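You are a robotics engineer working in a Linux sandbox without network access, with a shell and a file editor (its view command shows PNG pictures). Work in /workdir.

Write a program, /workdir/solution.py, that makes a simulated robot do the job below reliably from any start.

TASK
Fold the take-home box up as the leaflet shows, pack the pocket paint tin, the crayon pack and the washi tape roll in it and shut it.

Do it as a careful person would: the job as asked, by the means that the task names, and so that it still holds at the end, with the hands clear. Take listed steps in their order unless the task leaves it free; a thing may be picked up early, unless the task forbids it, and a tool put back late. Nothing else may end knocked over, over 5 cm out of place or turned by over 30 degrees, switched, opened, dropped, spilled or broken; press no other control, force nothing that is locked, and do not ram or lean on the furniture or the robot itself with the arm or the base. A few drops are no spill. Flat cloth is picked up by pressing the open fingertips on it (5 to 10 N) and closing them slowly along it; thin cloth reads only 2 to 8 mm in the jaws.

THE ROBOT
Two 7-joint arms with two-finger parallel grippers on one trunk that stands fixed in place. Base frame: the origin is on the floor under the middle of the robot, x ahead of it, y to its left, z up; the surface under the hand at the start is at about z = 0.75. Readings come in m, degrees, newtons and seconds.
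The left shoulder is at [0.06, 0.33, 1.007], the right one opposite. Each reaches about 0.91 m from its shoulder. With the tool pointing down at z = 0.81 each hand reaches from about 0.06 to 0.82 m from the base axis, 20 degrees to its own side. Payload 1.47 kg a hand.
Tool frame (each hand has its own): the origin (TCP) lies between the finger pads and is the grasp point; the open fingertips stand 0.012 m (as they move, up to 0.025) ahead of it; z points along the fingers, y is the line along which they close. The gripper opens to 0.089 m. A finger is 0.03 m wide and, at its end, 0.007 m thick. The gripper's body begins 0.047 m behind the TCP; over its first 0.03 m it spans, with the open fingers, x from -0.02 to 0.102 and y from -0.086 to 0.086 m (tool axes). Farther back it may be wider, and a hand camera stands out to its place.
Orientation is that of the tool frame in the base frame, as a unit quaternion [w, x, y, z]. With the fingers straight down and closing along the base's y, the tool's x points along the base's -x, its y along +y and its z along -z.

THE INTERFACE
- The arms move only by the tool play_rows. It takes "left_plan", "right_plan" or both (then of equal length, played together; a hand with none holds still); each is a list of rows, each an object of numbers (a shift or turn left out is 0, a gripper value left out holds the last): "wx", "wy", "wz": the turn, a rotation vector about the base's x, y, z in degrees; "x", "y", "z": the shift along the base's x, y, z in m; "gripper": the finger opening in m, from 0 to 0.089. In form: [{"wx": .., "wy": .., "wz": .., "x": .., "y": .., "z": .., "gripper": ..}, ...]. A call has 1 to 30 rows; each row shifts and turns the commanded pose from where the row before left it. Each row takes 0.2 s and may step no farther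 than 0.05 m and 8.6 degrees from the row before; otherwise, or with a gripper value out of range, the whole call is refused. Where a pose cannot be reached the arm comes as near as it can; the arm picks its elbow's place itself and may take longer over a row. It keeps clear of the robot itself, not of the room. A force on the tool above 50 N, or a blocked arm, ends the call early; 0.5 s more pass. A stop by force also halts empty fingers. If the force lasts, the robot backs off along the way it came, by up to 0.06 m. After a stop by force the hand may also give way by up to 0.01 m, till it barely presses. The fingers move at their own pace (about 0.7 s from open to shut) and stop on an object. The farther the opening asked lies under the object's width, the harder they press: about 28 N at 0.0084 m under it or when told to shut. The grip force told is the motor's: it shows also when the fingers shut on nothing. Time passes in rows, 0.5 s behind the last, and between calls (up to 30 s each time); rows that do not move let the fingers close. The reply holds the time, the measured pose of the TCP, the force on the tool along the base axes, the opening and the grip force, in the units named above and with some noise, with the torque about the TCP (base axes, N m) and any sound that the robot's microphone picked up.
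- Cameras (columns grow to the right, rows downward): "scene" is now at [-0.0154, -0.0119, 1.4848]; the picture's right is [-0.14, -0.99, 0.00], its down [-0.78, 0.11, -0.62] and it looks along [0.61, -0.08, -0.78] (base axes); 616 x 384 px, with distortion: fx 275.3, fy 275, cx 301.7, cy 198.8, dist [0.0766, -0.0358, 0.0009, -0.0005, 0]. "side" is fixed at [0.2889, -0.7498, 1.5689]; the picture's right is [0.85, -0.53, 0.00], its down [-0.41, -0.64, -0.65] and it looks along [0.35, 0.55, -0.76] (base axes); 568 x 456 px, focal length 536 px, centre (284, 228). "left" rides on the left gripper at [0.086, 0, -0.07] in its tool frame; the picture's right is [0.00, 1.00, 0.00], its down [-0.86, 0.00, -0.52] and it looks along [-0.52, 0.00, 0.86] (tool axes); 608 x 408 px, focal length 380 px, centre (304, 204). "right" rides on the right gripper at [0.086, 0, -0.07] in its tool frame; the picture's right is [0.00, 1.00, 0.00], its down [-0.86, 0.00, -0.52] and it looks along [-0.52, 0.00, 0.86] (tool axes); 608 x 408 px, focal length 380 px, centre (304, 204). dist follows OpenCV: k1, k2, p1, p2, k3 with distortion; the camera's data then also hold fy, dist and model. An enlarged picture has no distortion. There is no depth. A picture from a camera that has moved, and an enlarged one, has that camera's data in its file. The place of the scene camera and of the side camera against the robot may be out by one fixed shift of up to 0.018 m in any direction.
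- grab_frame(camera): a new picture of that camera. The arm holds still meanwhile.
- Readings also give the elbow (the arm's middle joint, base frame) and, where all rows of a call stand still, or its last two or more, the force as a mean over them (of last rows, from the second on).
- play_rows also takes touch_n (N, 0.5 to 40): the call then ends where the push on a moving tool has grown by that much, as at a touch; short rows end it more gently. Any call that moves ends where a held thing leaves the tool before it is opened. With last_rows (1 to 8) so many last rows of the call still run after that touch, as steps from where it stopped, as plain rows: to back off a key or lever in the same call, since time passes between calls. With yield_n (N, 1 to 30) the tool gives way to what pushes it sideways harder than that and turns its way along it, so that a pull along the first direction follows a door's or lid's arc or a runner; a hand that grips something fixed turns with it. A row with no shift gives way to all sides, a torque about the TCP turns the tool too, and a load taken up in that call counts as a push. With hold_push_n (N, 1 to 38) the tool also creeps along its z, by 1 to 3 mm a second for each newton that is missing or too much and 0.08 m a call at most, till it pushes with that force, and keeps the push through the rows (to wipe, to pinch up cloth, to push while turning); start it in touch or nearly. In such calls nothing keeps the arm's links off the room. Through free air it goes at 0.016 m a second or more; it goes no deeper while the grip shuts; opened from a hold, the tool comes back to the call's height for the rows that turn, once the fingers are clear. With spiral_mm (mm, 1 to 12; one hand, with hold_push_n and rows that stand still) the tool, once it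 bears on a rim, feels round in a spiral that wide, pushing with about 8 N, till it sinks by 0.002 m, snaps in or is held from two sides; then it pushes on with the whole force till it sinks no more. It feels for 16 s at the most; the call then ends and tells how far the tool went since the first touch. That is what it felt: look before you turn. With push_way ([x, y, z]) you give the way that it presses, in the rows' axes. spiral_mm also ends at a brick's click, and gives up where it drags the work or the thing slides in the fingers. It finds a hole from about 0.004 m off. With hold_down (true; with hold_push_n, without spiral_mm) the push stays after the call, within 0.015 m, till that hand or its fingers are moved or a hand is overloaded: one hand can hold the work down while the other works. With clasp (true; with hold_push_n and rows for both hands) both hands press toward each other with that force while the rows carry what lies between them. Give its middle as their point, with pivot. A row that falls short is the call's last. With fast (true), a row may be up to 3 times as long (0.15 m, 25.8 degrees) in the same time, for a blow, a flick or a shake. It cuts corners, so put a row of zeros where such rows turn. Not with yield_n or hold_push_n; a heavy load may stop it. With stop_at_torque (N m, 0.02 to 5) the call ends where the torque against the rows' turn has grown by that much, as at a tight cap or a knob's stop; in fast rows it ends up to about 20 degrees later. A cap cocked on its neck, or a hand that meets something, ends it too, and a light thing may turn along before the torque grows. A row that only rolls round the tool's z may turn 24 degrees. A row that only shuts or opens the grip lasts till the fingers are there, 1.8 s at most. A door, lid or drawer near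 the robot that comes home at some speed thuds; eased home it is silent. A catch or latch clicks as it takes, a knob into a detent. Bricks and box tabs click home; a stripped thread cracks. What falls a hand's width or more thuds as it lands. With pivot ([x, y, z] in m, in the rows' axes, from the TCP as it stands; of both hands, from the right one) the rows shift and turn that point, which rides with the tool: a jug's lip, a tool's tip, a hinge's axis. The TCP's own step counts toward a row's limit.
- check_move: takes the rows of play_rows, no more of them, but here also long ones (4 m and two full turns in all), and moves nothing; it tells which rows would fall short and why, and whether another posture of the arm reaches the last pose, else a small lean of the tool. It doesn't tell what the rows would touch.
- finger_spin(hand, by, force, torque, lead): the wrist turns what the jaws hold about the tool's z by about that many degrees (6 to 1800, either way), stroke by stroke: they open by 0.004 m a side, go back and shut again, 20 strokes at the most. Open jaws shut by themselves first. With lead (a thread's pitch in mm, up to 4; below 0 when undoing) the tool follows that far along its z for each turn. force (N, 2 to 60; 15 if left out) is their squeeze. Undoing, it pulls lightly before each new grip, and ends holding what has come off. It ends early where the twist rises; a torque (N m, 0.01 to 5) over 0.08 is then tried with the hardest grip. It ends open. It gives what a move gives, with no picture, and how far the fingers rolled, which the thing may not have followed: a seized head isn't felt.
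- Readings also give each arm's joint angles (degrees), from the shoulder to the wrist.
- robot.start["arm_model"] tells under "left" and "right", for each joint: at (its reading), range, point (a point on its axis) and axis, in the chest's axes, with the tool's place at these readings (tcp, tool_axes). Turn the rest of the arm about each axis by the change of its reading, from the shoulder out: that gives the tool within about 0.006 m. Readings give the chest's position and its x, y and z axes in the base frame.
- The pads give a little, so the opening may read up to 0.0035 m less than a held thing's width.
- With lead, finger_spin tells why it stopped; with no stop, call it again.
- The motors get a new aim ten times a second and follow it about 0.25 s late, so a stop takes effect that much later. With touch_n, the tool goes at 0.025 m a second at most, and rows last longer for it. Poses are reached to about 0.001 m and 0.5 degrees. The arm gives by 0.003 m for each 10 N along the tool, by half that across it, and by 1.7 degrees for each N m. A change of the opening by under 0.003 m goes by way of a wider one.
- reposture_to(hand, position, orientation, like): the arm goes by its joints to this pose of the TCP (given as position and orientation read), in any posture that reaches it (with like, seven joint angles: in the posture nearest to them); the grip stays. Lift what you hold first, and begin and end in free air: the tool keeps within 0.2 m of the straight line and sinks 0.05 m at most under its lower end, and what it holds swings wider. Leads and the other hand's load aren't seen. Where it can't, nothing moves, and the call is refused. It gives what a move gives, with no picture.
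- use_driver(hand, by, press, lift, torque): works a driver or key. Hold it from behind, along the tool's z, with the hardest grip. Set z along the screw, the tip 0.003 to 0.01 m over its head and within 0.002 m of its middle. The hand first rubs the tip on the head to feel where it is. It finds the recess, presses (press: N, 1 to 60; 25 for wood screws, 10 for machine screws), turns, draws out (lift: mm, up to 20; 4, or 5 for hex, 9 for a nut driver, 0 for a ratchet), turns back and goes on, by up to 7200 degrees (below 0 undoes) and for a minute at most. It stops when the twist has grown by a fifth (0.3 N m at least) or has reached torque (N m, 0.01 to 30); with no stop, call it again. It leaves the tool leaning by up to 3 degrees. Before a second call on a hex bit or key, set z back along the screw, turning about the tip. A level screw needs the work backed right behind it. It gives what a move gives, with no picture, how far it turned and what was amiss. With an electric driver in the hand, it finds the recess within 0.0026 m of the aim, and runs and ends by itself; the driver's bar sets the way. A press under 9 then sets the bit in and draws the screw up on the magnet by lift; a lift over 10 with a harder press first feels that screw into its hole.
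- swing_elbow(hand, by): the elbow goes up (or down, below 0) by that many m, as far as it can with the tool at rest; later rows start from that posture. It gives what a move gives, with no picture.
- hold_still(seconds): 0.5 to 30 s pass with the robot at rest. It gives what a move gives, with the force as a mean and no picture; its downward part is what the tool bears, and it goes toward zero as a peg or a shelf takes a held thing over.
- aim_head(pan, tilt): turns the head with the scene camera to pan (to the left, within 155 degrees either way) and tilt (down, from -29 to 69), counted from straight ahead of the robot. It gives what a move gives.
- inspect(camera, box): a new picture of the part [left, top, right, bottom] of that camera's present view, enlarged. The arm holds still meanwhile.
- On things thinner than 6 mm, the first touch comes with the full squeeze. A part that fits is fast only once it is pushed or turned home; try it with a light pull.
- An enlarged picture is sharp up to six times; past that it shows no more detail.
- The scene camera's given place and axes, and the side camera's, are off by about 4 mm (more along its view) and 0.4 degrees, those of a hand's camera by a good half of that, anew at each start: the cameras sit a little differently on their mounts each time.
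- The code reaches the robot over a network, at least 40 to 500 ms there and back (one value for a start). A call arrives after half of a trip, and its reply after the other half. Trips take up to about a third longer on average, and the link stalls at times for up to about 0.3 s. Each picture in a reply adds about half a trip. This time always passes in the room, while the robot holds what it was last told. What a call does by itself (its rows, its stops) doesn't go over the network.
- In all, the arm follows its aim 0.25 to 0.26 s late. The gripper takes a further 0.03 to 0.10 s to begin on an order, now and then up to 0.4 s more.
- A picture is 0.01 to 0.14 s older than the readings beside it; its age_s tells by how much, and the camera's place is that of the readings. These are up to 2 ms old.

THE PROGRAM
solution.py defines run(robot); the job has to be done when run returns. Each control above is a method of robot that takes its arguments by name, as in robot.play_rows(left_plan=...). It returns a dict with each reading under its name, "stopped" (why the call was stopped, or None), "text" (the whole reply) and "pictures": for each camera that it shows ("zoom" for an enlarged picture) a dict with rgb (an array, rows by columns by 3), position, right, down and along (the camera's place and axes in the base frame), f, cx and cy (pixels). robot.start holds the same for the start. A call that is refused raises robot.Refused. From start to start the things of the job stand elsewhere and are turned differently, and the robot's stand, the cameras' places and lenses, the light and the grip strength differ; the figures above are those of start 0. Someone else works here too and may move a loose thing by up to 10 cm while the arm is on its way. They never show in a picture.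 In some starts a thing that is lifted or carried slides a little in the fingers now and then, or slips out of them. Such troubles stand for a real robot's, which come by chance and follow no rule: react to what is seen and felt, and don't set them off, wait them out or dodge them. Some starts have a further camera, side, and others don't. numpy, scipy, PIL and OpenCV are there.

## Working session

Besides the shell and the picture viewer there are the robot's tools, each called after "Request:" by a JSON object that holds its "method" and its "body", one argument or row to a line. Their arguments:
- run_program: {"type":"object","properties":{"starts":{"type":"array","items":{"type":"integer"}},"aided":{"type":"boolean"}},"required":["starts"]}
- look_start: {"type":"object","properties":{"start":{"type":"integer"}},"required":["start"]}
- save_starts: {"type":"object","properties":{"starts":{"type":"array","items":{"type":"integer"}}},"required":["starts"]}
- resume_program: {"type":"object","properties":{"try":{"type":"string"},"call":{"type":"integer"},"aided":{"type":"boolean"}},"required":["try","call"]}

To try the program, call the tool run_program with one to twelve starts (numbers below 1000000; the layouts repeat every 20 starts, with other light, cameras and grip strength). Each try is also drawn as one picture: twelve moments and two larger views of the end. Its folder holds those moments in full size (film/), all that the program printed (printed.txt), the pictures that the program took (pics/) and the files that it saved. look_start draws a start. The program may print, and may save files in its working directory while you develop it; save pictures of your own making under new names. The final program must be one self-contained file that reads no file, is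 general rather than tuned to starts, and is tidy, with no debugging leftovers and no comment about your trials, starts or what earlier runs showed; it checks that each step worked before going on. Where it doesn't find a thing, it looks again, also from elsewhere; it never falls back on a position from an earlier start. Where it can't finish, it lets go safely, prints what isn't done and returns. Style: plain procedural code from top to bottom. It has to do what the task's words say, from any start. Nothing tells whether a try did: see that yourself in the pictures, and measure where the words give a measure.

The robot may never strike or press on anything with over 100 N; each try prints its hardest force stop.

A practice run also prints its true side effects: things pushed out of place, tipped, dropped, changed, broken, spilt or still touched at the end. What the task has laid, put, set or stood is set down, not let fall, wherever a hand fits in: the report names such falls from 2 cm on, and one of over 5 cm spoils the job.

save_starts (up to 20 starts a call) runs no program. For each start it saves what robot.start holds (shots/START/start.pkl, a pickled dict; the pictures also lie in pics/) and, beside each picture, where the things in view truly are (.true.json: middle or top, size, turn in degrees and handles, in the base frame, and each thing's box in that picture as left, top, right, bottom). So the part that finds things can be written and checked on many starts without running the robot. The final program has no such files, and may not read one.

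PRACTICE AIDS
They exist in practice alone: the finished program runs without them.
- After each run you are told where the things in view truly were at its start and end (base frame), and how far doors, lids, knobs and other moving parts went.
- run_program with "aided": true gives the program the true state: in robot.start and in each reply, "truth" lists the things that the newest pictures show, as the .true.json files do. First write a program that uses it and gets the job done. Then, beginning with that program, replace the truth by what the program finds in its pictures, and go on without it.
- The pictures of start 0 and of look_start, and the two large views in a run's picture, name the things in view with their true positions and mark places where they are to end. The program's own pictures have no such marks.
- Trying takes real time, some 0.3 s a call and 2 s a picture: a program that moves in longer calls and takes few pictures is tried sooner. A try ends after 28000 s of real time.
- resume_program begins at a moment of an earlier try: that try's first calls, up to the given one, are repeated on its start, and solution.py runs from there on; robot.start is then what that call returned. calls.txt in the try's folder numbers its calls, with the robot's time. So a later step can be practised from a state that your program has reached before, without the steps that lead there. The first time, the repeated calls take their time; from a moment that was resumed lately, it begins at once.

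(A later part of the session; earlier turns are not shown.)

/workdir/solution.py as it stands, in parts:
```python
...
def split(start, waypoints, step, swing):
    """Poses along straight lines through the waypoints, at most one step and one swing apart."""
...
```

View /workdir/pics/m.png

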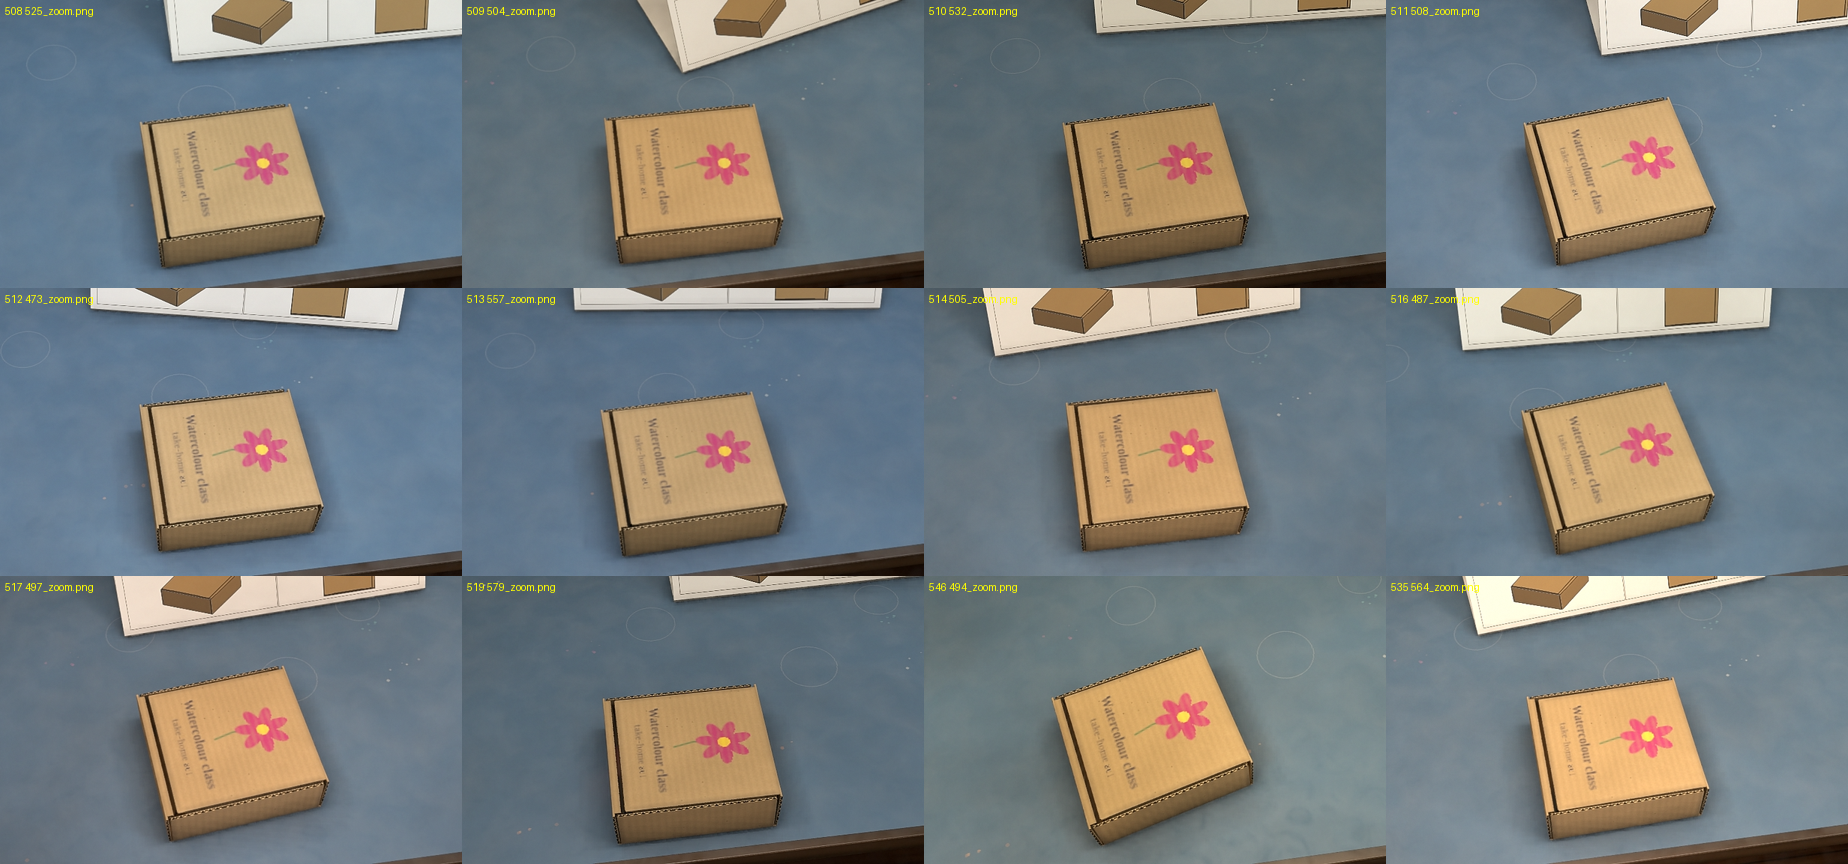

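View /workdir/pics/m2.png

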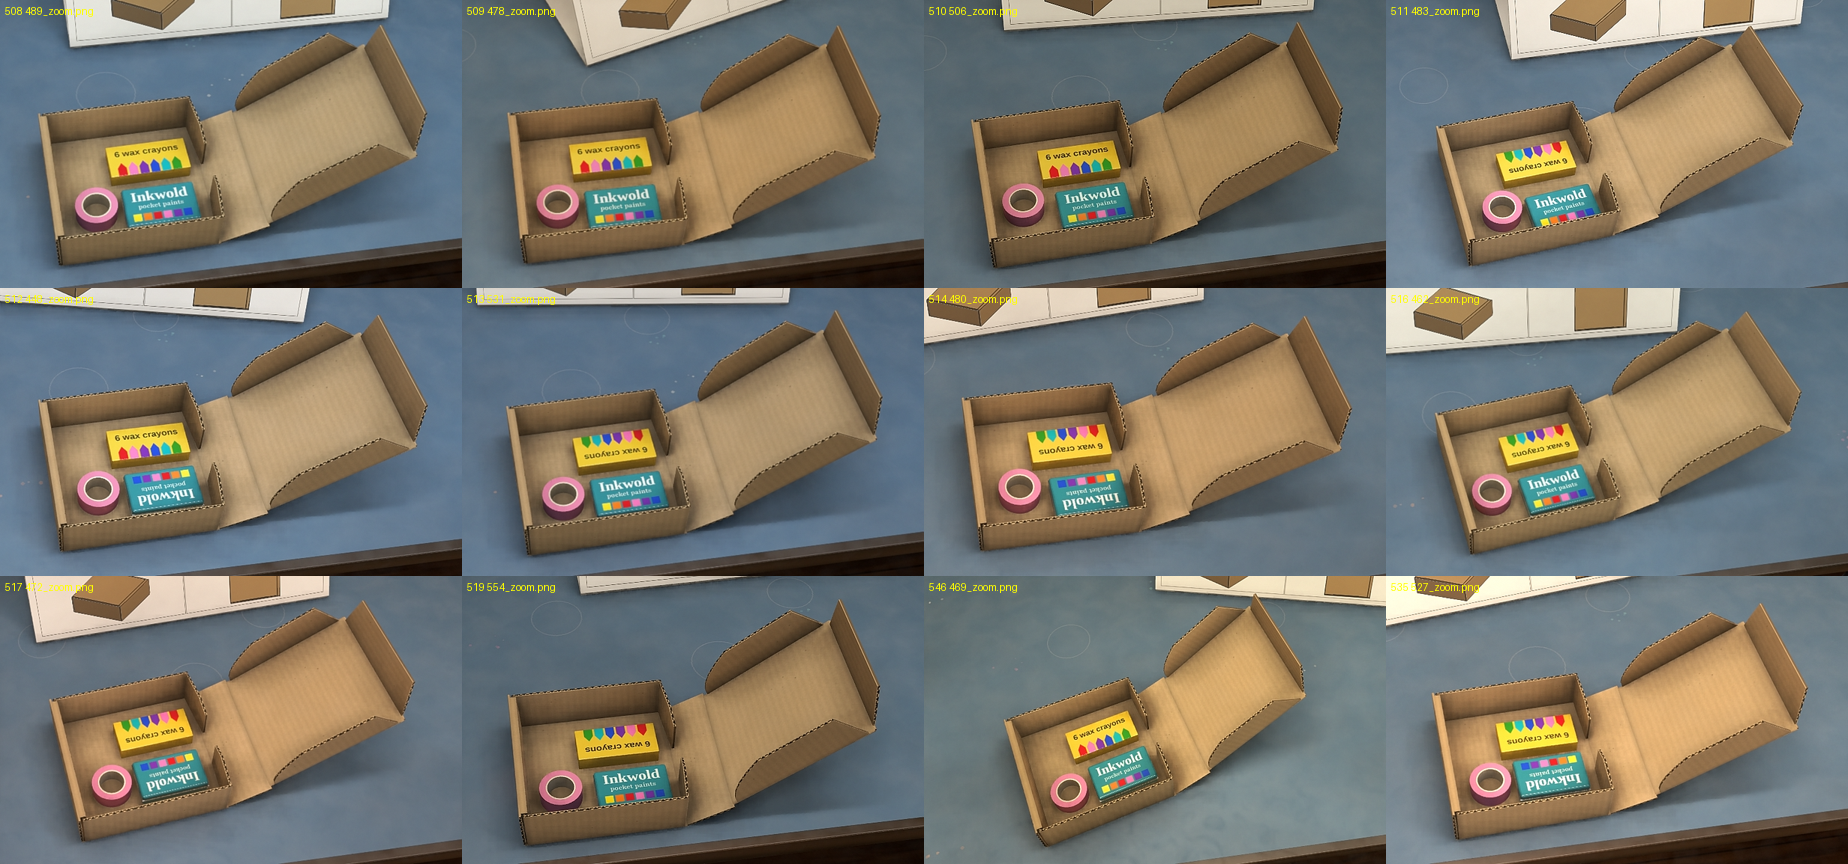

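Request:
{"method": "run_program", "body": {
  "starts": [620,621,622,623,624,625,627,638]
}}

```text
start 620: the program ran to its end; ended at 897 s after 519 calls; force stops 1, the hardest at 50 N; side effects: none; picture: runs/106_start620/film.png
truly, at the start (base frame, m): take-home box middle [0.626, -0.22, 0.751], turned -179.0 degrees; pocket paint tin middle [0.51, 0.098, 0.759], turned 156.0 degrees; take-home box inside top [0.626, -0.221, 0.753], turned -179.0 degrees; crayon pack middle [0.786, 0.158, 0.759], turned -171.0 degrees; washi tape roll middle [0.634, 0.047, 0.759], turned -111.0 degrees; take-home box right side middle [0.518, -0.222, 0.751], turned to -0.0 degrees (shut 90.0, open 0.0); take-home box right back ear middle [0.52, -0.334, 0.751], turned to 0.0 degrees (shut 90.0, open 0.0); take-home box right front ear middle [0.516, -0.109, 0.751], turned to -0.0 degrees (shut 90.0, open 0.0); take-home box back wall middle [0.628, -0.333, 0.751], turned to -0.0 degrees (shut 90.0, open 0.0); take-home box right lid wing middle [0.533, -0.446, 0.751], turned to 0.0 degrees (shut 90.0, open 0.0); take-home box front wall middle [0.624, -0.106, 0.751], turned to -0.0 degrees (shut 90.0, open 0.0); take-home box wall top middle [0.623, -0.076, 0.751], turned to -0.0 degrees (shut 90.0, open 0.0); take-home box lid middle [0.631, -0.441, 0.751], turned to 0.0 degrees (shut 90.0, open 0.0); take-home box inner wall middle [0.622, -0.047, 0.751], turned to -0.0 degrees (shut 90.0, open 0.0); take-home box left side middle [0.734, -0.217, 0.751], turned to -0.0 degrees (shut 90.0, open 0.0); take-home box left back ear middle [0.736, -0.33, 0.751], turned to 0.0 degrees (shut 90.0, open 0.0)
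truly, at the end (base frame, m): take-home box middle [0.518, -0.058, 0.751], turned 180.0 degrees; pocket paint tin middle [0.481, -0.086, 0.762], turned 91.0 degrees; take-home box inside top [0.518, -0.059, 0.753], turned 180.0 degrees; crayon pack middle [0.547, -0.08, 0.762], turned -90.0 degrees; washi tape roll middle [0.488, -0.016, 0.762], turned -156.0 degrees
truly, parts that move: take-home box right side turns from 90 (shut) to 0 (open) degrees: -0 at the start, -0 to 153.5 on the way, 89.7 at the end; take-home box right back ear turns from 90 (shut) to 0 (open) degrees: 0 at the start, -51.3 to 164.9 on the way, 89.5 at the end; take-home box right front ear turns from 90 (shut) to 0 (open) degrees: -0 at the start, -51.3 to 155 on the way, 89.6 at the end; take-home box back wall turns from 90 (shut) to 0 (open) degrees: -0 at the start, -0 to 90.5 on the way, 87.6 at the end; take-home box right lid wing turns from 90 (shut) to 0 (open) degrees: 0 at the start, 0 to 165.3 on the way, 89.3 at the end; take-home box front wall turns from 90 (shut) to 0 (open) degrees: -0 at the start, -0 to 90.5 on the way, 89.5 at the end; take-home box wall top turns from 90 (shut) to 0 (open) degrees: -0 at the start, -0 to 120.1 on the way, 93.8 at the end; take-home box lid turns from 90 (shut) to 0 (open) degrees: 0 at the start, -0.3 to 92.9 on the way, 92.9 at the end
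Could not fold the first side: the right hand was stopped in row 9 (left hand): the force on the tool passed its limit at 50 N (the readings are from after the stop); the commanded pose is now the measured one.
The box is folded, packed and shut.

start 621: the program ran to its end; ended at 633 s after 373 calls; force stops 0; side effects: kit box on the floor; kit box is still touched; picture: runs/106_start621/film.png
truly, at the start (base frame, m): take-home box middle [0.473, -0.179, 0.751], turned 141.0 degrees; pocket paint tin middle [0.453, 0.156, 0.759], turned -111.0 degrees; take-home box inside top [0.472, -0.18, 0.753], turned 141.0 degrees; crayon pack middle [0.603, 0.113, 0.759], turned -110.0 degrees; washi tape roll middle [0.384, 0.069, 0.759], turned -89.0 degrees; take-home box right front ear middle [0.459, -0.024, 0.751], turned to -0.0 degrees (shut 90.0, open 0.0); take-home box back wall middle [0.402, -0.267, 0.751], turned to -0.0 degrees (shut 90.0, open 0.0); take-home box right back ear middle [0.318, -0.199, 0.751], turned to 0.0 degrees (shut 90.0, open 0.0); take-home box inner wall middle [0.581, -0.045, 0.751], turned to -0.0 degrees (shut 90.0, open 0.0); take-home box right side middle [0.389, -0.111, 0.751], turned to -0.0 degrees (shut 90.0, open 0.0); take-home box wall top middle [0.563, -0.068, 0.751], turned to -0.0 degrees (shut 90.0, open 0.0); take-home box front wall middle [0.544, -0.091, 0.751], turned to -0.0 degrees (shut 90.0, open 0.0); take-home box left back ear middle [0.486, -0.334, 0.751], turned to 0.0 degrees (shut 90.0, open 0.0); take-home box left side middle [0.557, -0.247, 0.751], turned to -0.0 degrees (shut 90.0, open 0.0); take-home box lid middle [0.334, -0.351, 0.751], turned to -0.0 degrees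 (shut 90.0, open 0.0); take-home box right lid wing middle [0.256, -0.293, 0.751], turned to 0.0 degrees (shut 90.0, open 0.0)
truly, at the end (base frame, m): take-home box middle [0.163, 0.173, 0.065], turned -74.0 degrees; pocket paint tin middle [0.451, 0.192, 0.759], turned -111.0 degrees; take-home box inside top [0.166, 0.174, 0.065], turned -74.0 degrees; crayon pack middle [0.603, 0.113, 0.759], turned -110.0 degrees; washi tape roll middle [0.346, 0.149, 0.759], turned -90.0 degrees
truly, parts that move: take-home box right front ear turns from 90 (shut) to 0 (open) degrees: -0 at the start, -56 to 155.3 on the way, 89.6 at the end; take-home box back wall turns from 90 (shut) to 0 (open) degrees: -0 at the start, -0 to 43.8 on the way, 24.2 at the end; take-home box right back ear turns from 90 (shut) to 0 (open) degrees: 0 at the start, -56 to 164.6 on the way, 87.3 at the end; take-home box inner wall turns from 90 (shut) to 0 (open) degrees: -0 at the start, -0.1 to 108.5 on the way, 87.3 at the end; take-home box right side turns from 90 (shut) to 0 (open) degrees: -0 at the start, -0 to 154.7 on the way, 89.2 at the end; take-home box wall top turns from 90 (shut) to 0 (open) degrees: -0 at the start, -0 to 119.6 on the way, 91.9 at the end; take-home box front wall turns from 90 (shut) to 0 (open) degrees: -0 at the start, -0.1 to 90.6 on the way, 89.5 at the end; take-home box left back ear turns from 90 (shut) to 0 (open) degrees: 0 at the start, -65 to 162.7 on the way, 83.8 at the end
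Could not fold the far wing: the far wing does not stand square.
Could not fold the far wing: the box does not look as it should.
Could not fold the far wing: the box does not look as it should.
Could not fold the far wing: the box does not look as it should.
Could not fold the far wing: the box does not look as it should.
Not done: fold the far wing, fold the flap, pack the items, shut the lid.

start 622: the program ran to its end; ended at 985 s after 497 calls; force stops 0; side effects: none; picture: runs/106_start622/film.png
truly, at the start (base frame, m): take-home box middle [0.533, -0.229, 0.751], turned -164.0 degrees; pocket paint tin middle [0.55, 0.133, 0.759], turned -97.0 degrees; take-home box inside top [0.533, -0.231, 0.753], turned -164.0 degrees; crayon pack middle [0.7, -0.055, 0.759], turned -79.0 degrees; washi tape roll middle [0.468, 0.024, 0.759], turned -5.0 degrees; take-home box right side middle [0.429, -0.259, 0.751], turned to -0.0 degrees (shut 90.0, open 0.0); take-home box right front ear middle [0.398, -0.151, 0.751], turned to -0.0 degrees (shut 90.0, open 0.0); take-home box inner wall middle [0.485, -0.063, 0.751], turned to -0.0 degrees (shut 90.0, open 0.0); take-home box right back ear middle [0.46, -0.367, 0.751], turned to 0.0 degrees (shut 90.0, open 0.0); take-home box wall top middle [0.493, -0.092, 0.751], turned to -0.0 degrees (shut 90.0, open 0.0); take-home box front wall middle [0.502, -0.121, 0.751], turned to -0.0 degrees (shut 90.0, open 0.0); take-home box back wall middle [0.564, -0.338, 0.751], turned to -0.0 degrees (shut 90.0, open 0.0); take-home box left front ear middle [0.606, -0.091, 0.751], turned to -0.0 degrees (shut 90.0, open 0.0); take-home box left side middle [0.637, -0.2, 0.751], turned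 to -0.0 degrees (shut 90.0, open 0.0); take-home box right lid wing middle [0.501, -0.472, 0.751], turned to 0.0 degrees (shut 90.0, open 0.0); take-home box left back ear middle [0.668, -0.308, 0.751], turned to 0.0 degrees (shut 90.0, open 0.0)
truly, at the end (base frame, m): take-home box middle [0.515, -0.056, 0.751], turned -180.0 degrees; pocket paint tin middle [0.483, -0.089, 0.762], turned -89.0 degrees; take-home box inside top [0.515, -0.057, 0.753], turned -180.0 degrees; crayon pack middle [0.548, -0.083, 0.762], turned -90.0 degrees; washi tape roll middle [0.486, -0.018, 0.762], turned -50.0 degrees
truly, parts that move: take-home box right side turns from 90 (shut) to 0 (open) degrees: -0 at the start, -0 to 158.1 on the way, 89.7 at the end; take-home box right front ear turns from 90 (shut) to 0 (open) degrees: -0 at the start, -68.3 to 156 on the way, 89.6 at the end; take-home box inner wall turns from 90 (shut) to 0 (open) degrees: -0 at the start, -0.5 to 110.1 on the way, 85.5 at the end; take-home box right back ear turns from 90 (shut) to 0 (open) degrees: 0 at the start, -68.3 to 163.5 on the way, 89.5 at the end; take-home box wall top turns from 90 (shut) to 0 (open) degrees: -0 at the start, -0 to 118.9 on the way, 93.8 at the end; take-home box front wall turns from 90 (shut) to 0 (open) degrees: -0 at the start, -0 to 90.5 on the way, 89.5 at the end; take-home box back wall turns from 90 (shut) to 0 (open) degrees: -0 at the start, -0 to 90.5 on the way, 87.6 at the end; take-home box left front ear turns from 90 (shut) to 0 (open) degrees: -0 at the start, -57.7 to 153.8 on the way, 89.6 at the end
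Could not make room: the crayon pack slipped out.
The box is folded, packed and shut.

start 623: the program ran to its end; ended at 851 s after 467 calls; force stops 0; side effects: none; picture: runs/106_start623/film.png
truly, at the start (base frame, m): take-home box middle [0.555, -0.304, 0.751], turned -179.0 degrees; pocket paint tin middle [0.383, 0.116, 0.759], turned -26.0 degrees; take-home box inside top [0.555, -0.305, 0.753], turned -179.0 degrees; crayon pack middle [0.497, 0.159, 0.759], turned -34.0 degrees; washi tape roll middle [0.548, -0.05, 0.759], turned -12.0 degrees; take-home box right side middle [0.447, -0.305, 0.751], turned to -0.0 degrees (shut 90.0, open 0.0); take-home box right back ear middle [0.449, -0.418, 0.751], turned to 0.0 degrees (shut 90.0, open 0.0); take-home box back wall middle [0.557, -0.417, 0.751], turned to -0.0 degrees (shut 90.0, open 0.0); take-home box right front ear middle [0.445, -0.193, 0.751], turned to -0.0 degrees (shut 90.0, open 0.0); take-home box right lid wing middle [0.461, -0.53, 0.751], turned to 0.0 degrees (shut 90.0, open 0.0); take-home box front wall middle [0.553, -0.19, 0.751], turned to -0.0 degrees (shut 90.0, open 0.0); take-home box lid middle [0.558, -0.525, 0.751], turned to 0.0 degrees (shut 90.0, open 0.0); take-home box wall top middle [0.553, -0.161, 0.751], turned to -0.0 degrees (shut 90.0, open 0.0); take-home box left side middle [0.663, -0.302, 0.751], turned to -0.0 degrees (shut 90.0, open 0.0); take-home box inner wall middle [0.552, -0.131, 0.751], turned to -0.0 degrees (shut 90.0, open 0.0); take-home box left back ear middle [0.665, -0.415, 0.751], turned to 0.0 degrees (shut 90.0, open 0.0)
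truly, at the end (base frame, m): take-home box middle [0.427, -0.132, 0.751], turned 179.0 degrees; pocket paint tin middle [0.395, -0.164, 0.762], turned -92.0 degrees; take-home box inside top [0.427, -0.133, 0.753], turned 179.0 degrees; crayon pack middle [0.46, -0.157, 0.762], turned -91.0 degrees; washi tape roll middle [0.405, -0.094, 0.762], turned -21.0 degrees; take-home box right back ear middle [0.373, -0.214, 0.778], turned to 89.5 degrees (shut 90.0, open 0.0); take-home box back wall middle [0.425, -0.22, 0.778], turned to 87.6 degrees (shut 90.0, open 0.0); take-home box left back ear middle [0.477, -0.216, 0.778], turned to 89.5 degrees (shut 90.0, open 0.0); take-home box lid middle [0.427, -0.139, 0.805], turned to 92.2 degrees (shut 90.0, open 0.0); take-home box right lid wing middle [0.349, -0.134, 0.784], turned to 88.5 degrees (shut 90.0, open 0.0); folded painting t-shirt middle [0.689, 0.526, 0.781], turned -89.0 degrees
truly, parts that move: take-home box right side turns from 90 (shut) to 0 (open) degrees: -0 at the start, -0 to 158.2 on the way, 89.6 at the end; take-home box right back ear turns from 90 (shut) to 0 (open) degrees: 0 at the start, -68.3 to 162.3 on the way, 89.5 at the end; take-home box back wall turns from 90 (shut) to 0 (open) degrees: -0 at the start, -0 to 90.5 on the way, 87.6 at the end; take-home box right front ear turns from 90 (shut) to 0 (open) degrees: -0 at the start, -68.3 to 154.9 on the way, 89.6 at the end; take-home box right lid wing turns from 90 (shut) to 0 (open) degrees: 0 at the start, 0 to 164.8 on the way, 88.5 at the end; take-home box front wall turns from 90 (shut) to 0 (open) degrees: -0 at the start, -0.1 to 90.6 on the way, 89.5 at the end; take-home box lid turns from 90 (shut) to 0 (open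) degrees: 0 at the start, -0.3 to 92.2 on the way, 92.2 at the end; take-home box wall top turns from 90 (shut) to 0 (open) degrees: -0 at the start, -0 to 120.2 on the way, 93.9 at the end
Could not make room: the tape roll slipped out.
The box is folded, packed and shut.

start 624: the program ran to its end; ended at 964 s after 493 calls; force stops 0; side effects: none; picture: runs/106_start624/film.png
truly, at the start (base frame, m): take-home box middle [0.51, -0.161, 0.751], turned -161.0 degrees; pocket paint tin middle [0.434, 0.136, 0.759], turned -32.0 degrees; take-home box inside top [0.51, -0.163, 0.753], turned -161.0 degrees; crayon pack middle [0.727, 0.046, 0.759], turned -42.0 degrees; washi tape roll middle [0.593, 0.108, 0.759], turned 42.0 degrees; take-home box right side middle [0.407, -0.196, 0.751], turned to -0.0 degrees (shut 90.0, open 0.0); take-home box right front ear middle [0.371, -0.089, 0.751], turned to -0.0 degrees (shut 90.0, open 0.0); take-home box front wall middle [0.473, -0.054, 0.751], turned to -0.0 degrees (shut 90.0, open 0.0); take-home box right back ear middle [0.444, -0.302, 0.751], turned to 0.0 degrees (shut 90.0, open 0.0); take-home box wall top middle [0.463, -0.026, 0.751], turned to -0.0 degrees (shut 90.0, open 0.0); take-home box back wall middle [0.546, -0.268, 0.751], turned to -0.0 degrees (shut 90.0, open 0.0); take-home box inner wall middle [0.454, 0.002, 0.751], turned to -0.0 degrees (shut 90.0, open 0.0); take-home box left side middle [0.612, -0.126, 0.751], turned to -0.0 degrees (shut 90.0, open 0.0); take-home box left front ear middle [0.576, -0.02, 0.751], turned to -0.0 degrees (shut 90.0, open 0.0); take-home box left back ear middle [0.648, -0.233, 0.751], turned to 0.0 degrees (shut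 90.0, open 0.0); take-home box right lid wing middle [0.49, -0.405, 0.751], turned to 0.0 degrees (shut 90.0, open 0.0)
truly, at the end (base frame, m): take-home box middle [0.48, -0.093, 0.751], turned -177.0 degrees; pocket paint tin middle [0.454, -0.128, 0.762], turned -87.0 degrees; take-home box inside top [0.48, -0.095, 0.753], turned -177.0 degrees; crayon pack middle [0.512, -0.12, 0.762], turned -87.0 degrees; washi tape roll middle [0.45, -0.056, 0.762], turned 0.0 degrees; take-home box right back ear middle [0.433, -0.18, 0.778], turned to 89.5 degrees (shut 90.0, open 0.0); take-home box back wall middle [0.485, -0.181, 0.778], turned to 87.6 degrees (shut 90.0, open 0.0)
truly, parts that move: take-home box right side turns from 90 (shut) to 0 (open) degrees: -0 at the start, -0 to 158.3 on the way, 89.8 at the end; take-home box right front ear turns from 90 (shut) to 0 (open) degrees: -0 at the start, -68.8 to 154.9 on the way, 89.6 at the end; take-home box front wall turns from 90 (shut) to 0 (open) degrees: -0 at the start, -0 to 90.5 on the way, 89.5 at the end; take-home box right back ear turns from 90 (shut) to 0 (open) degrees: 0 at the start, -68.8 to 163.2 on the way, 89.5 at the end; take-home box wall top turns from 90 (shut) to 0 (open) degrees: -0 at the start, -0 to 124 on the way, 93.8 at the end; take-home box back wall turns from 90 (shut) to 0 (open) degrees: -0 at the start, -0.1 to 90.5 on the way, 87.6 at the end; take-home box inner wall turns from 90 (shut) to 0 (open) degrees: -0 at the start, -1.6 to 109.1 on the way, 85.4 at the end; take-home box left side turns from 90 (shut) to 0 (open) degrees: -0 at the start, -0 to 159.1 on the way, 89.9 at the end
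Could not pack the items: the paint tin is not in the fingers.
The box is folded, packed and shut.

start 625: the program ran to its end; ended at 920 s after 475 calls; force stops 0; side effects: none; picture: runs/106_start625/film.png
truly, at the start (base frame, m): take-home box middle [0.505, -0.105, 0.751], turned -172.0 degrees; pocket paint tin middle [0.598, 0.121, 0.759], turned 28.0 degrees; take-home box inside top [0.506, -0.107, 0.753], turned -172.0 degrees; crayon pack middle [0.393, 0.154, 0.759], turned 177.0 degrees; washi tape roll middle [0.354, 0.072, 0.759], turned -161.0 degrees; take-home box right side middle [0.398, -0.121, 0.751], turned to -0.0 degrees (shut 90.0, open 0.0); take-home box right back ear middle [0.415, -0.232, 0.751], turned to 0.0 degrees (shut 90.0, open 0.0); take-home box back wall middle [0.522, -0.217, 0.751], turned to -0.0 degrees (shut 90.0, open 0.0); take-home box right front ear middle [0.382, -0.009, 0.751], turned to -0.0 degrees (shut 90.0, open 0.0); take-home box front wall middle [0.489, 0.007, 0.751], turned to -0.0 degrees (shut 90.0, open 0.0); take-home box inner wall middle [0.481, 0.066, 0.751], turned to -0.0 degrees (shut 90.0, open 0.0); take-home box left side middle [0.613, -0.089, 0.751], turned to -0.0 degrees (shut 90.0, open 0.0); take-home box wall top middle [0.485, 0.037, 0.751], turned to -0.0 degrees (shut 90.0, open 0.0); take-home box left back ear middle [0.629, -0.201, 0.751], turned to 0.0 degrees (shut 90.0, open 0.0); take-home box right lid wing middle [0.441, -0.342, 0.751], turned to 0.0 degrees (shut 90.0, open 0.0); take-home box lid middle [0.537, -0.324, 0.751], turned to 0.0 degrees (shut 90.0, open 0.0)
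truly, at the end (base frame, m): take-home box middle [0.462, -0.098, 0.751], turned -179.0 degrees; pocket paint tin middle [0.427, -0.129, 0.762], turned 91.0 degrees; take-home box inside top [0.462, -0.1, 0.753], turned -179.0 degrees; crayon pack middle [0.495, -0.125, 0.762], turned 90.0 degrees; washi tape roll middle [0.44, -0.061, 0.762], turned 146.0 degrees; take-home box right back ear middle [0.411, -0.182, 0.778], turned to 89.5 degrees (shut 90.0, open 0.0); take-home box back wall middle [0.463, -0.186, 0.778], turned to 87.6 degrees (shut 90.0, open 0.0)
truly, parts that move: take-home box right side turns from 90 (shut) to 0 (open) degrees: -0 at the start, -0 to 154.4 on the way, 89.6 at the end; take-home box right back ear turns from 90 (shut) to 0 (open) degrees: 0 at the start, -55.4 to 163.2 on the way, 89.5 at the end; take-home box back wall turns from 90 (shut) to 0 (open) degrees: -0 at the start, -0.1 to 90.5 on the way, 87.6 at the end; take-home box right front ear turns from 90 (shut) to 0 (open) degrees: -0 at the start, -55.4 to 154.5 on the way, 89.6 at the end; take-home box front wall turns from 90 (shut) to 0 (open) degrees: -0 at the start, -0 to 90.6 on the way, 89.5 at the end; take-home box inner wall turns from 90 (shut) to 0 (open) degrees: -0 at the start, -0.4 to 107.7 on the way, 85.4 at the end; take-home box left side turns from 90 (shut) to 0 (open) degrees: -0 at the start, -0 to 158.2 on the way, 89.7 at the end; take-home box wall top turns from 90 (shut) to 0 (open) degrees: -0 at the start, -0 to 120.1 on the way, 93.8 at the end
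The box is folded, packed and shut.

start 627: the program ran to its end; ended at 862 s after 442 calls; force stops 1, the hardest at 50 N; side effects: none; picture: runs/106_start627/film.png
truly, at the start (base frame, m): take-home box middle [0.469, -0.135, 0.751], turned 164.0 degrees; pocket paint tin middle [0.474, 0.206, 0.759], turned 72.0 degrees; take-home box inside top [0.469, -0.136, 0.753], turned 164.0 degrees; crayon pack middle [0.673, 0.22, 0.759], turned 165.0 degrees; washi tape roll middle [0.373, 0.112, 0.759], turned 45.0 degrees; take-home box right side middle [0.365, -0.105, 0.751], turned to -0.0 degrees (shut 90.0, open 0.0); take-home box front wall middle [0.501, -0.026, 0.751], turned to -0.0 degrees (shut 90.0, open 0.0); take-home box back wall middle [0.438, -0.244, 0.751], turned to -0.0 degrees (shut 90.0, open 0.0); take-home box left side middle [0.573, -0.165, 0.751], turned to -0.0 degrees (shut 90.0, open 0.0); take-home box right front ear middle [0.397, 0.003, 0.751], turned to -0.0 degrees (shut 90.0, open 0.0); take-home box wall top middle [0.509, 0.003, 0.751], turned to -0.0 degrees (shut 90.0, open 0.0); take-home box right back ear middle [0.334, -0.213, 0.751], turned to 0.0 degrees (shut 90.0, open 0.0); take-home box inner wall middle [0.517, 0.031, 0.751], turned to -0.0 degrees (shut 90.0, open 0.0); take-home box left front ear middle [0.604, -0.057, 0.751], turned to -0.0 degrees (shut 90.0, open 0.0); take-home box left back ear middle [0.542, -0.273, 0.751], turned to 0.0 degrees (shut 90.0, open 0.0); take-home box lid middle [0.408, -0.347, 0.751], turned to 0.0 degrees (shut 90.0, open 0.0)
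truly, at the end (base frame, m): take-home box middle [0.429, -0.129, 0.751], turned 180.0 degrees; pocket paint tin middle [0.396, -0.162, 0.762], turned 90.0 degrees; take-home box inside top [0.429, -0.131, 0.753], turned 180.0 degrees; crayon pack middle [0.46, -0.157, 0.762], turned 90.0 degrees; washi tape roll middle [0.403, -0.094, 0.762], turned -1.0 degrees; take-home box right back ear middle [0.376, -0.213, 0.778], turned to 89.5 degrees (shut 90.0, open 0.0); take-home box back wall middle [0.428, -0.217, 0.778], turned to 87.6 degrees (shut 90.0, open 0.0); take-home box left back ear middle [0.481, -0.213, 0.778], turned to 89.5 degrees (shut 90.0, open 0.0); take-home box lid middle [0.429, -0.137, 0.805], turned to 92.3 degrees (shut 90.0, open 0.0); take-home box right lid wing middle [0.351, -0.133, 0.784], turned to 88.0 degrees (shut 90.0, open 0.0)
truly, parts that move: take-home box right side turns from 90 (shut) to 0 (open) degrees: -0 at the start, -0 to 154.8 on the way, 89.7 at the end; take-home box front wall turns from 90 (shut) to 0 (open) degrees: -0 at the start, -0 to 90.6 on the way, 89.5 at the end; take-home box back wall turns from 90 (shut) to 0 (open) degrees: -0 at the start, -0.1 to 90.5 on the way, 87.6 at the end; take-home box left side turns from 90 (shut) to 0 (open) degrees: -0 at the start, -0 to 158.7 on the way, 89.7 at the end; take-home box right front ear turns from 90 (shut) to 0 (open) degrees: -0 at the start, -56.3 to 155.2 on the way, 89.6 at the end; take-home box wall top turns from 90 (shut) to 0 (open) degrees: -0 at the start, -0 to 123 on the way, 93.9 at the end; take-home box right back ear turns from 90 (shut) to 0 (open) degrees: 0 at the start, -56.2 to 162.5 on the way, 89.5 at the end; take-home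 box inner wall turns from 90 (shut) to 0 (open) degrees: -0 at the start, -1.6 to 108.3 on the way, 85.4 at the end
Could not make room: the left hand was stopped in row 10 (left hand): the force on the tool passed its limit at 50 N (the readings are from after the stop); the commanded pose is now the measured one.
The box is folded, packed and shut.

start 638: the program ran to its end; ended at 775 s after 451 calls; force stops 0; side effects: none; picture: runs/106_start638/film.png
truly, at the start (base frame, m): take-home box middle [0.437, -0.002, 0.751], turned -179.0 degrees; pocket paint tin middle [0.483, 0.27, 0.759], turned -160.0 degrees; take-home box inside top [0.437, -0.004, 0.753], turned -179.0 degrees; crayon pack middle [0.258, 0.113, 0.759], turned -72.0 degrees; washi tape roll middle [0.317, 0.206, 0.759], turned -91.0 degrees; take-home box back wall middle [0.438, -0.115, 0.751], turned to -0.0 degrees (shut 90.0, open 0.0); take-home box left back ear middle [0.546, -0.113, 0.751], turned to 0.0 degrees (shut 90.0, open 0.0); take-home box lid middle [0.439, -0.223, 0.751], turned to 0.0 degrees (shut 90.0, open 0.0); take-home box right back ear middle [0.33, -0.116, 0.751], turned to 0.0 degrees (shut 90.0, open 0.0); take-home box left side middle [0.545, -0.001, 0.751], turned to -0.0 degrees (shut 90.0, open 0.0); take-home box left lid wing middle [0.537, -0.226, 0.751], turned to 0.0 degrees (shut 90.0, open 0.0); box leaflet middle [0.667, -0.238, 0.883], turned -93.0 degrees; take-home box right side middle [0.329, -0.003, 0.751], turned to -0.0 degrees (shut 90.0, open 0.0); take-home box right lid wing middle [0.342, -0.228, 0.751], turned to 0.0 degrees (shut 90.0, open 0.0); take-home box inner wall middle [0.435, 0.17,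 0.751], turned to -0.0 degrees (shut 90.0, open 0.0); take-home box wall top middle [0.435, 0.141, 0.751], turned to -0.0 degrees (shut 90.0, open 0.0)
truly, at the end (base frame, m): take-home box middle [0.351, -0.032, 0.751], turned -164.0 degrees; pocket paint tin middle [0.327, -0.066, 0.762], turned 106.0 degrees; take-home box inside top [0.351, -0.034, 0.753], turned -164.0 degrees; crayon pack middle [0.389, -0.046, 0.762], turned -74.0 degrees; washi tape roll middle [0.317, 0.002, 0.762], turned -120.0 degrees; folded painting t-shirt middle [0.589, 0.675, 0.781], turned -89.0 degrees; take-home box wall top middle [0.328, 0.048, 0.804], turned to 93.6 degrees (shut 90.0, open 0.0)
truly, parts that move: take-home box back wall turns from 90 (shut) to 0 (open) degrees: -0 at the start, -0.1 to 90.5 on the way, 87.6 at the end; take-home box left back ear turns from 90 (shut) to 0 (open) degrees: 0 at the start, -68.8 to 163.3 on the way, 89.5 at the end; take-home box lid turns from 90 (shut) to 0 (open) degrees: 0 at the start, -0.3 to 93.1 on the way, 93.1 at the end; take-home box right back ear turns from 90 (shut) to 0 (open) degrees: 0 at the start, -66 to 163.1 on the way, 89.5 at the end; take-home box left side turns from 90 (shut) to 0 (open) degrees: -0 at the start, -0 to 158.5 on the way, 89.6 at the end; take-home box left lid wing turns from 90 (shut) to 0 (open) degrees: 0 at the start, 0 to 167.2 on the way, 89 at the end; take-home box right side turns from 90 (shut) to 0 (open) degrees: -0 at the start, -0 to 157.4 on the way, 89.6 at the end; take-home box right lid wing turns from 90 (shut) to 0 (open) degrees: 0 at the start, 0 to 162.5 on the way, 88 at the end
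The box is folded, packed and shut.
```

```bash
cd /workdir && cmp solution.py dev/final_v3.py && python - <<'EOF'
import ast,re
s=open('solution.py').read(); t=ast.parse(s)
names=[n.name for n in t.body if isinstance(n,(ast.FunctionDef,ast.ClassDef))]+[x.id for n in t.body if isinstance(n,ast.Assign) for x in ast.walk(n.targets[0]) if isinstance(x,ast.Name)]
print('unused:',[n for n in names if len(re.findall(r'\b'+n+r'\b',s))<2])
print('suspects:',re.findall(r'.*(?:open\(|truth|pickle|debug|trial|start \d|TODO).*',s))
print([l.strip() for l in s.split('\n') if 'print(' in l]); print(max(map(len,s.split('\n'))))
print([l.strip() for l in s.split('\n') if '# ' in l and '-----' not in l])
EOF
```

```text
unused: []
suspects: []
["print(f'Clearing the {hand} hand: {trouble}.')", "print(f'Could not {title}: {trouble}.')", "print('Not done: ' + ', '.join(title for title, _, _ in STEPS[number:]) + '.')", "print('The box is folded, packed and shut.')"]
120
['# Each panel of the flat blank: the panel it hangs on, a point of its crease, the way it extends, its outline.', '# Each item: length, width, height, and its place in the box.', "link = {}   # the robot, its latest readings and a picture that gives the scene camera's view", 'aim = {}    # the commanded pose of each hand', "model = {}  # the box's place, the angle of each crease and the mounting errors of the cameras", '# The gripper makes a change of under 3 mm by way of a wider opening, so such changes are left out.', '# The table from above, in cells of CELL mm: rows run along x, columns along y.', "# The item's walls show on the camera's side only, so its top is measured from the other side.", '# Where the push bends the arm downward, the fingertips would jam on the table, so they come in just over it.', '# From here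 on the ears bear on the flat walls and lift the base, so the holding hand needs time to give way.', "# The finger closes in on the crease as it goes: sliding outward would tip the side in and wedge the ear's foot.", '# The first time, the edge only comes clear of the table; the second time, the finger gets well behind it.']
```

```bash
cd /workdir && ls runs/106_start621/film && ls runs/106_start621/pics | tail -32 | tr '\n' ' ' && sed -n 318,373p runs/106_start621/calls.txt | awk '{printf "%s:%s:%s  ",$1,$2,$4}'
```

```text
00_0s.png
01_37s.png
02_64s.png
03_97s.png
04_143s.png
05_208s.png
06_325s.png
07_452s.png
08_598s.png
09_625s.png
10_630s.png
11_633s.png
404_zoom.json 404_zoom.png 405_scene.json 405_scene.png 406_zoom.json 406_zoom.png 407_scene.json 407_scene.png 408_zoom.json 408_zoom.png 409_scene.json 409_scene.png 410_zoom.json 410_zoom.png 411_scene.json 411_scene.png 412_zoom.json 412_zoom.png 413_scene.json 413_scene.png 414_zoom.json 414_zoom.png 415_scene.json 415_scene.png 416_zoom.json 416_zoom.png 417_scene.json 417_scene.png 418_zoom.json 418_zoom.png 419_scene.json 419_scene.png 318:551.0:play_rows  319:553.6:play_rows  320:554.6:play_rows  321:557.6:play_rows  322:559.0:play_rows  323:559.8:reposture_to  324:559.9:inspect  325:560.5:inspect  326:565.2:play_rows  327:566.6:play_rows  328:567.4:play_rows  329:574.6:play_rows  330:576.5:play_rows  331:579.5:play_rows  332:580.5:play_rows  333:581.6:play_rows  334:582.6:play_rows  335:585.2:play_rows  336:586.2:play_rows  337:587.1:reposture_to  338:587.2:inspect  339:590.7:play_rows  340:592.7:play_rows  341:594.5:play_rows  342:597.8:play_rows  343:599.3:play_rows  344:600.1:play_rows  345:601.8:play_rows  346:604.4:play_rows  347:605.4:play_rows  348:608.5:play_rows  349:609.9:play_rows  350:610.8:reposture_to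  351:610.9:inspect  352:612.3:play_rows  353:613.8:play_rows  354:614.8:play_rows  355:620.2:play_rows  356:621.6:play_rows  357:622.4:reposture_to  358:622.5:inspect  359:622.9:grab_frame  360:623.2:inspect  361:624.2:grab_frame  362:624.6:inspect  363:625.3:grab_frame  364:625.8:inspect  365:626.8:grab_frame  366:627.2:inspect  367:628.5:grab_frame  368:628.8:inspect  369:630.0:grab_frame  370:630.3:inspect  371:631.4:grab_frame  372:631.8:inspect  373:632.8:grab_frame  
```

View /workdir/runs/106_start621/film.png

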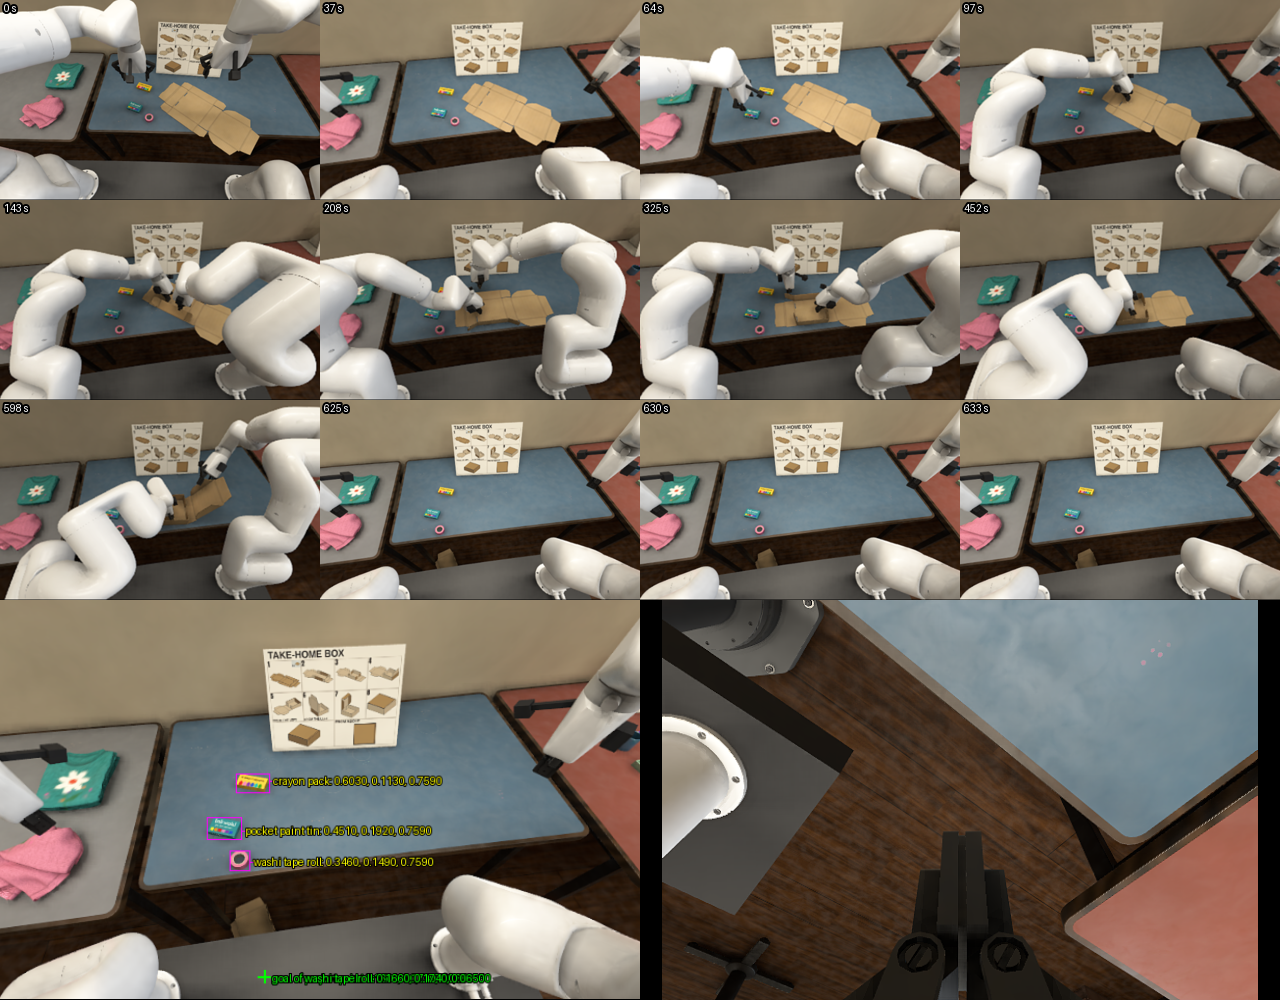

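```bash
cd /workdir && ls runs/106_start621/pics/*zoom.png | tail -13 | head -6; python dev/mont.py pics/m.png 3 1 $(ls runs/106_start621/pics/*zoom.png | tail -13 | head -6); cat dev/mont.py
```

```text
runs/106_start621/pics/355_zoom.png
runs/106_start621/pics/368_zoom.png
runs/106_start621/pics/369_zoom.png
runs/106_start621/pics/383_zoom.png
runs/106_start621/pics/397_zoom.png
runs/106_start621/pics/404_zoom.png
import sys
from PIL import Image, ImageDraw
out=sys.argv[1]; cols=int(sys.argv[2]); sc=float(sys.argv[3]); fs=sys.argv[4:]
ims=[Image.open(f).convert('RGB') for f in fs]
ims=[i.resize((int(i.width*sc),int(i.height*sc)),Image.LANCZOS) for i in ims]
w=max(i.width for i in ims); h=max(i.height for i in ims)
W=Image.new('RGB',(w*cols,h*((len(ims)+cols-1)//cols)))
for k,i in enumerate(ims):
    ImageDraw.Draw(i).text((3,3),fs[k].split('/')[-1],fill=(255,255,0)); W.paste(i,((k%cols)*w,(k//cols)*h))
W.save(out)
```

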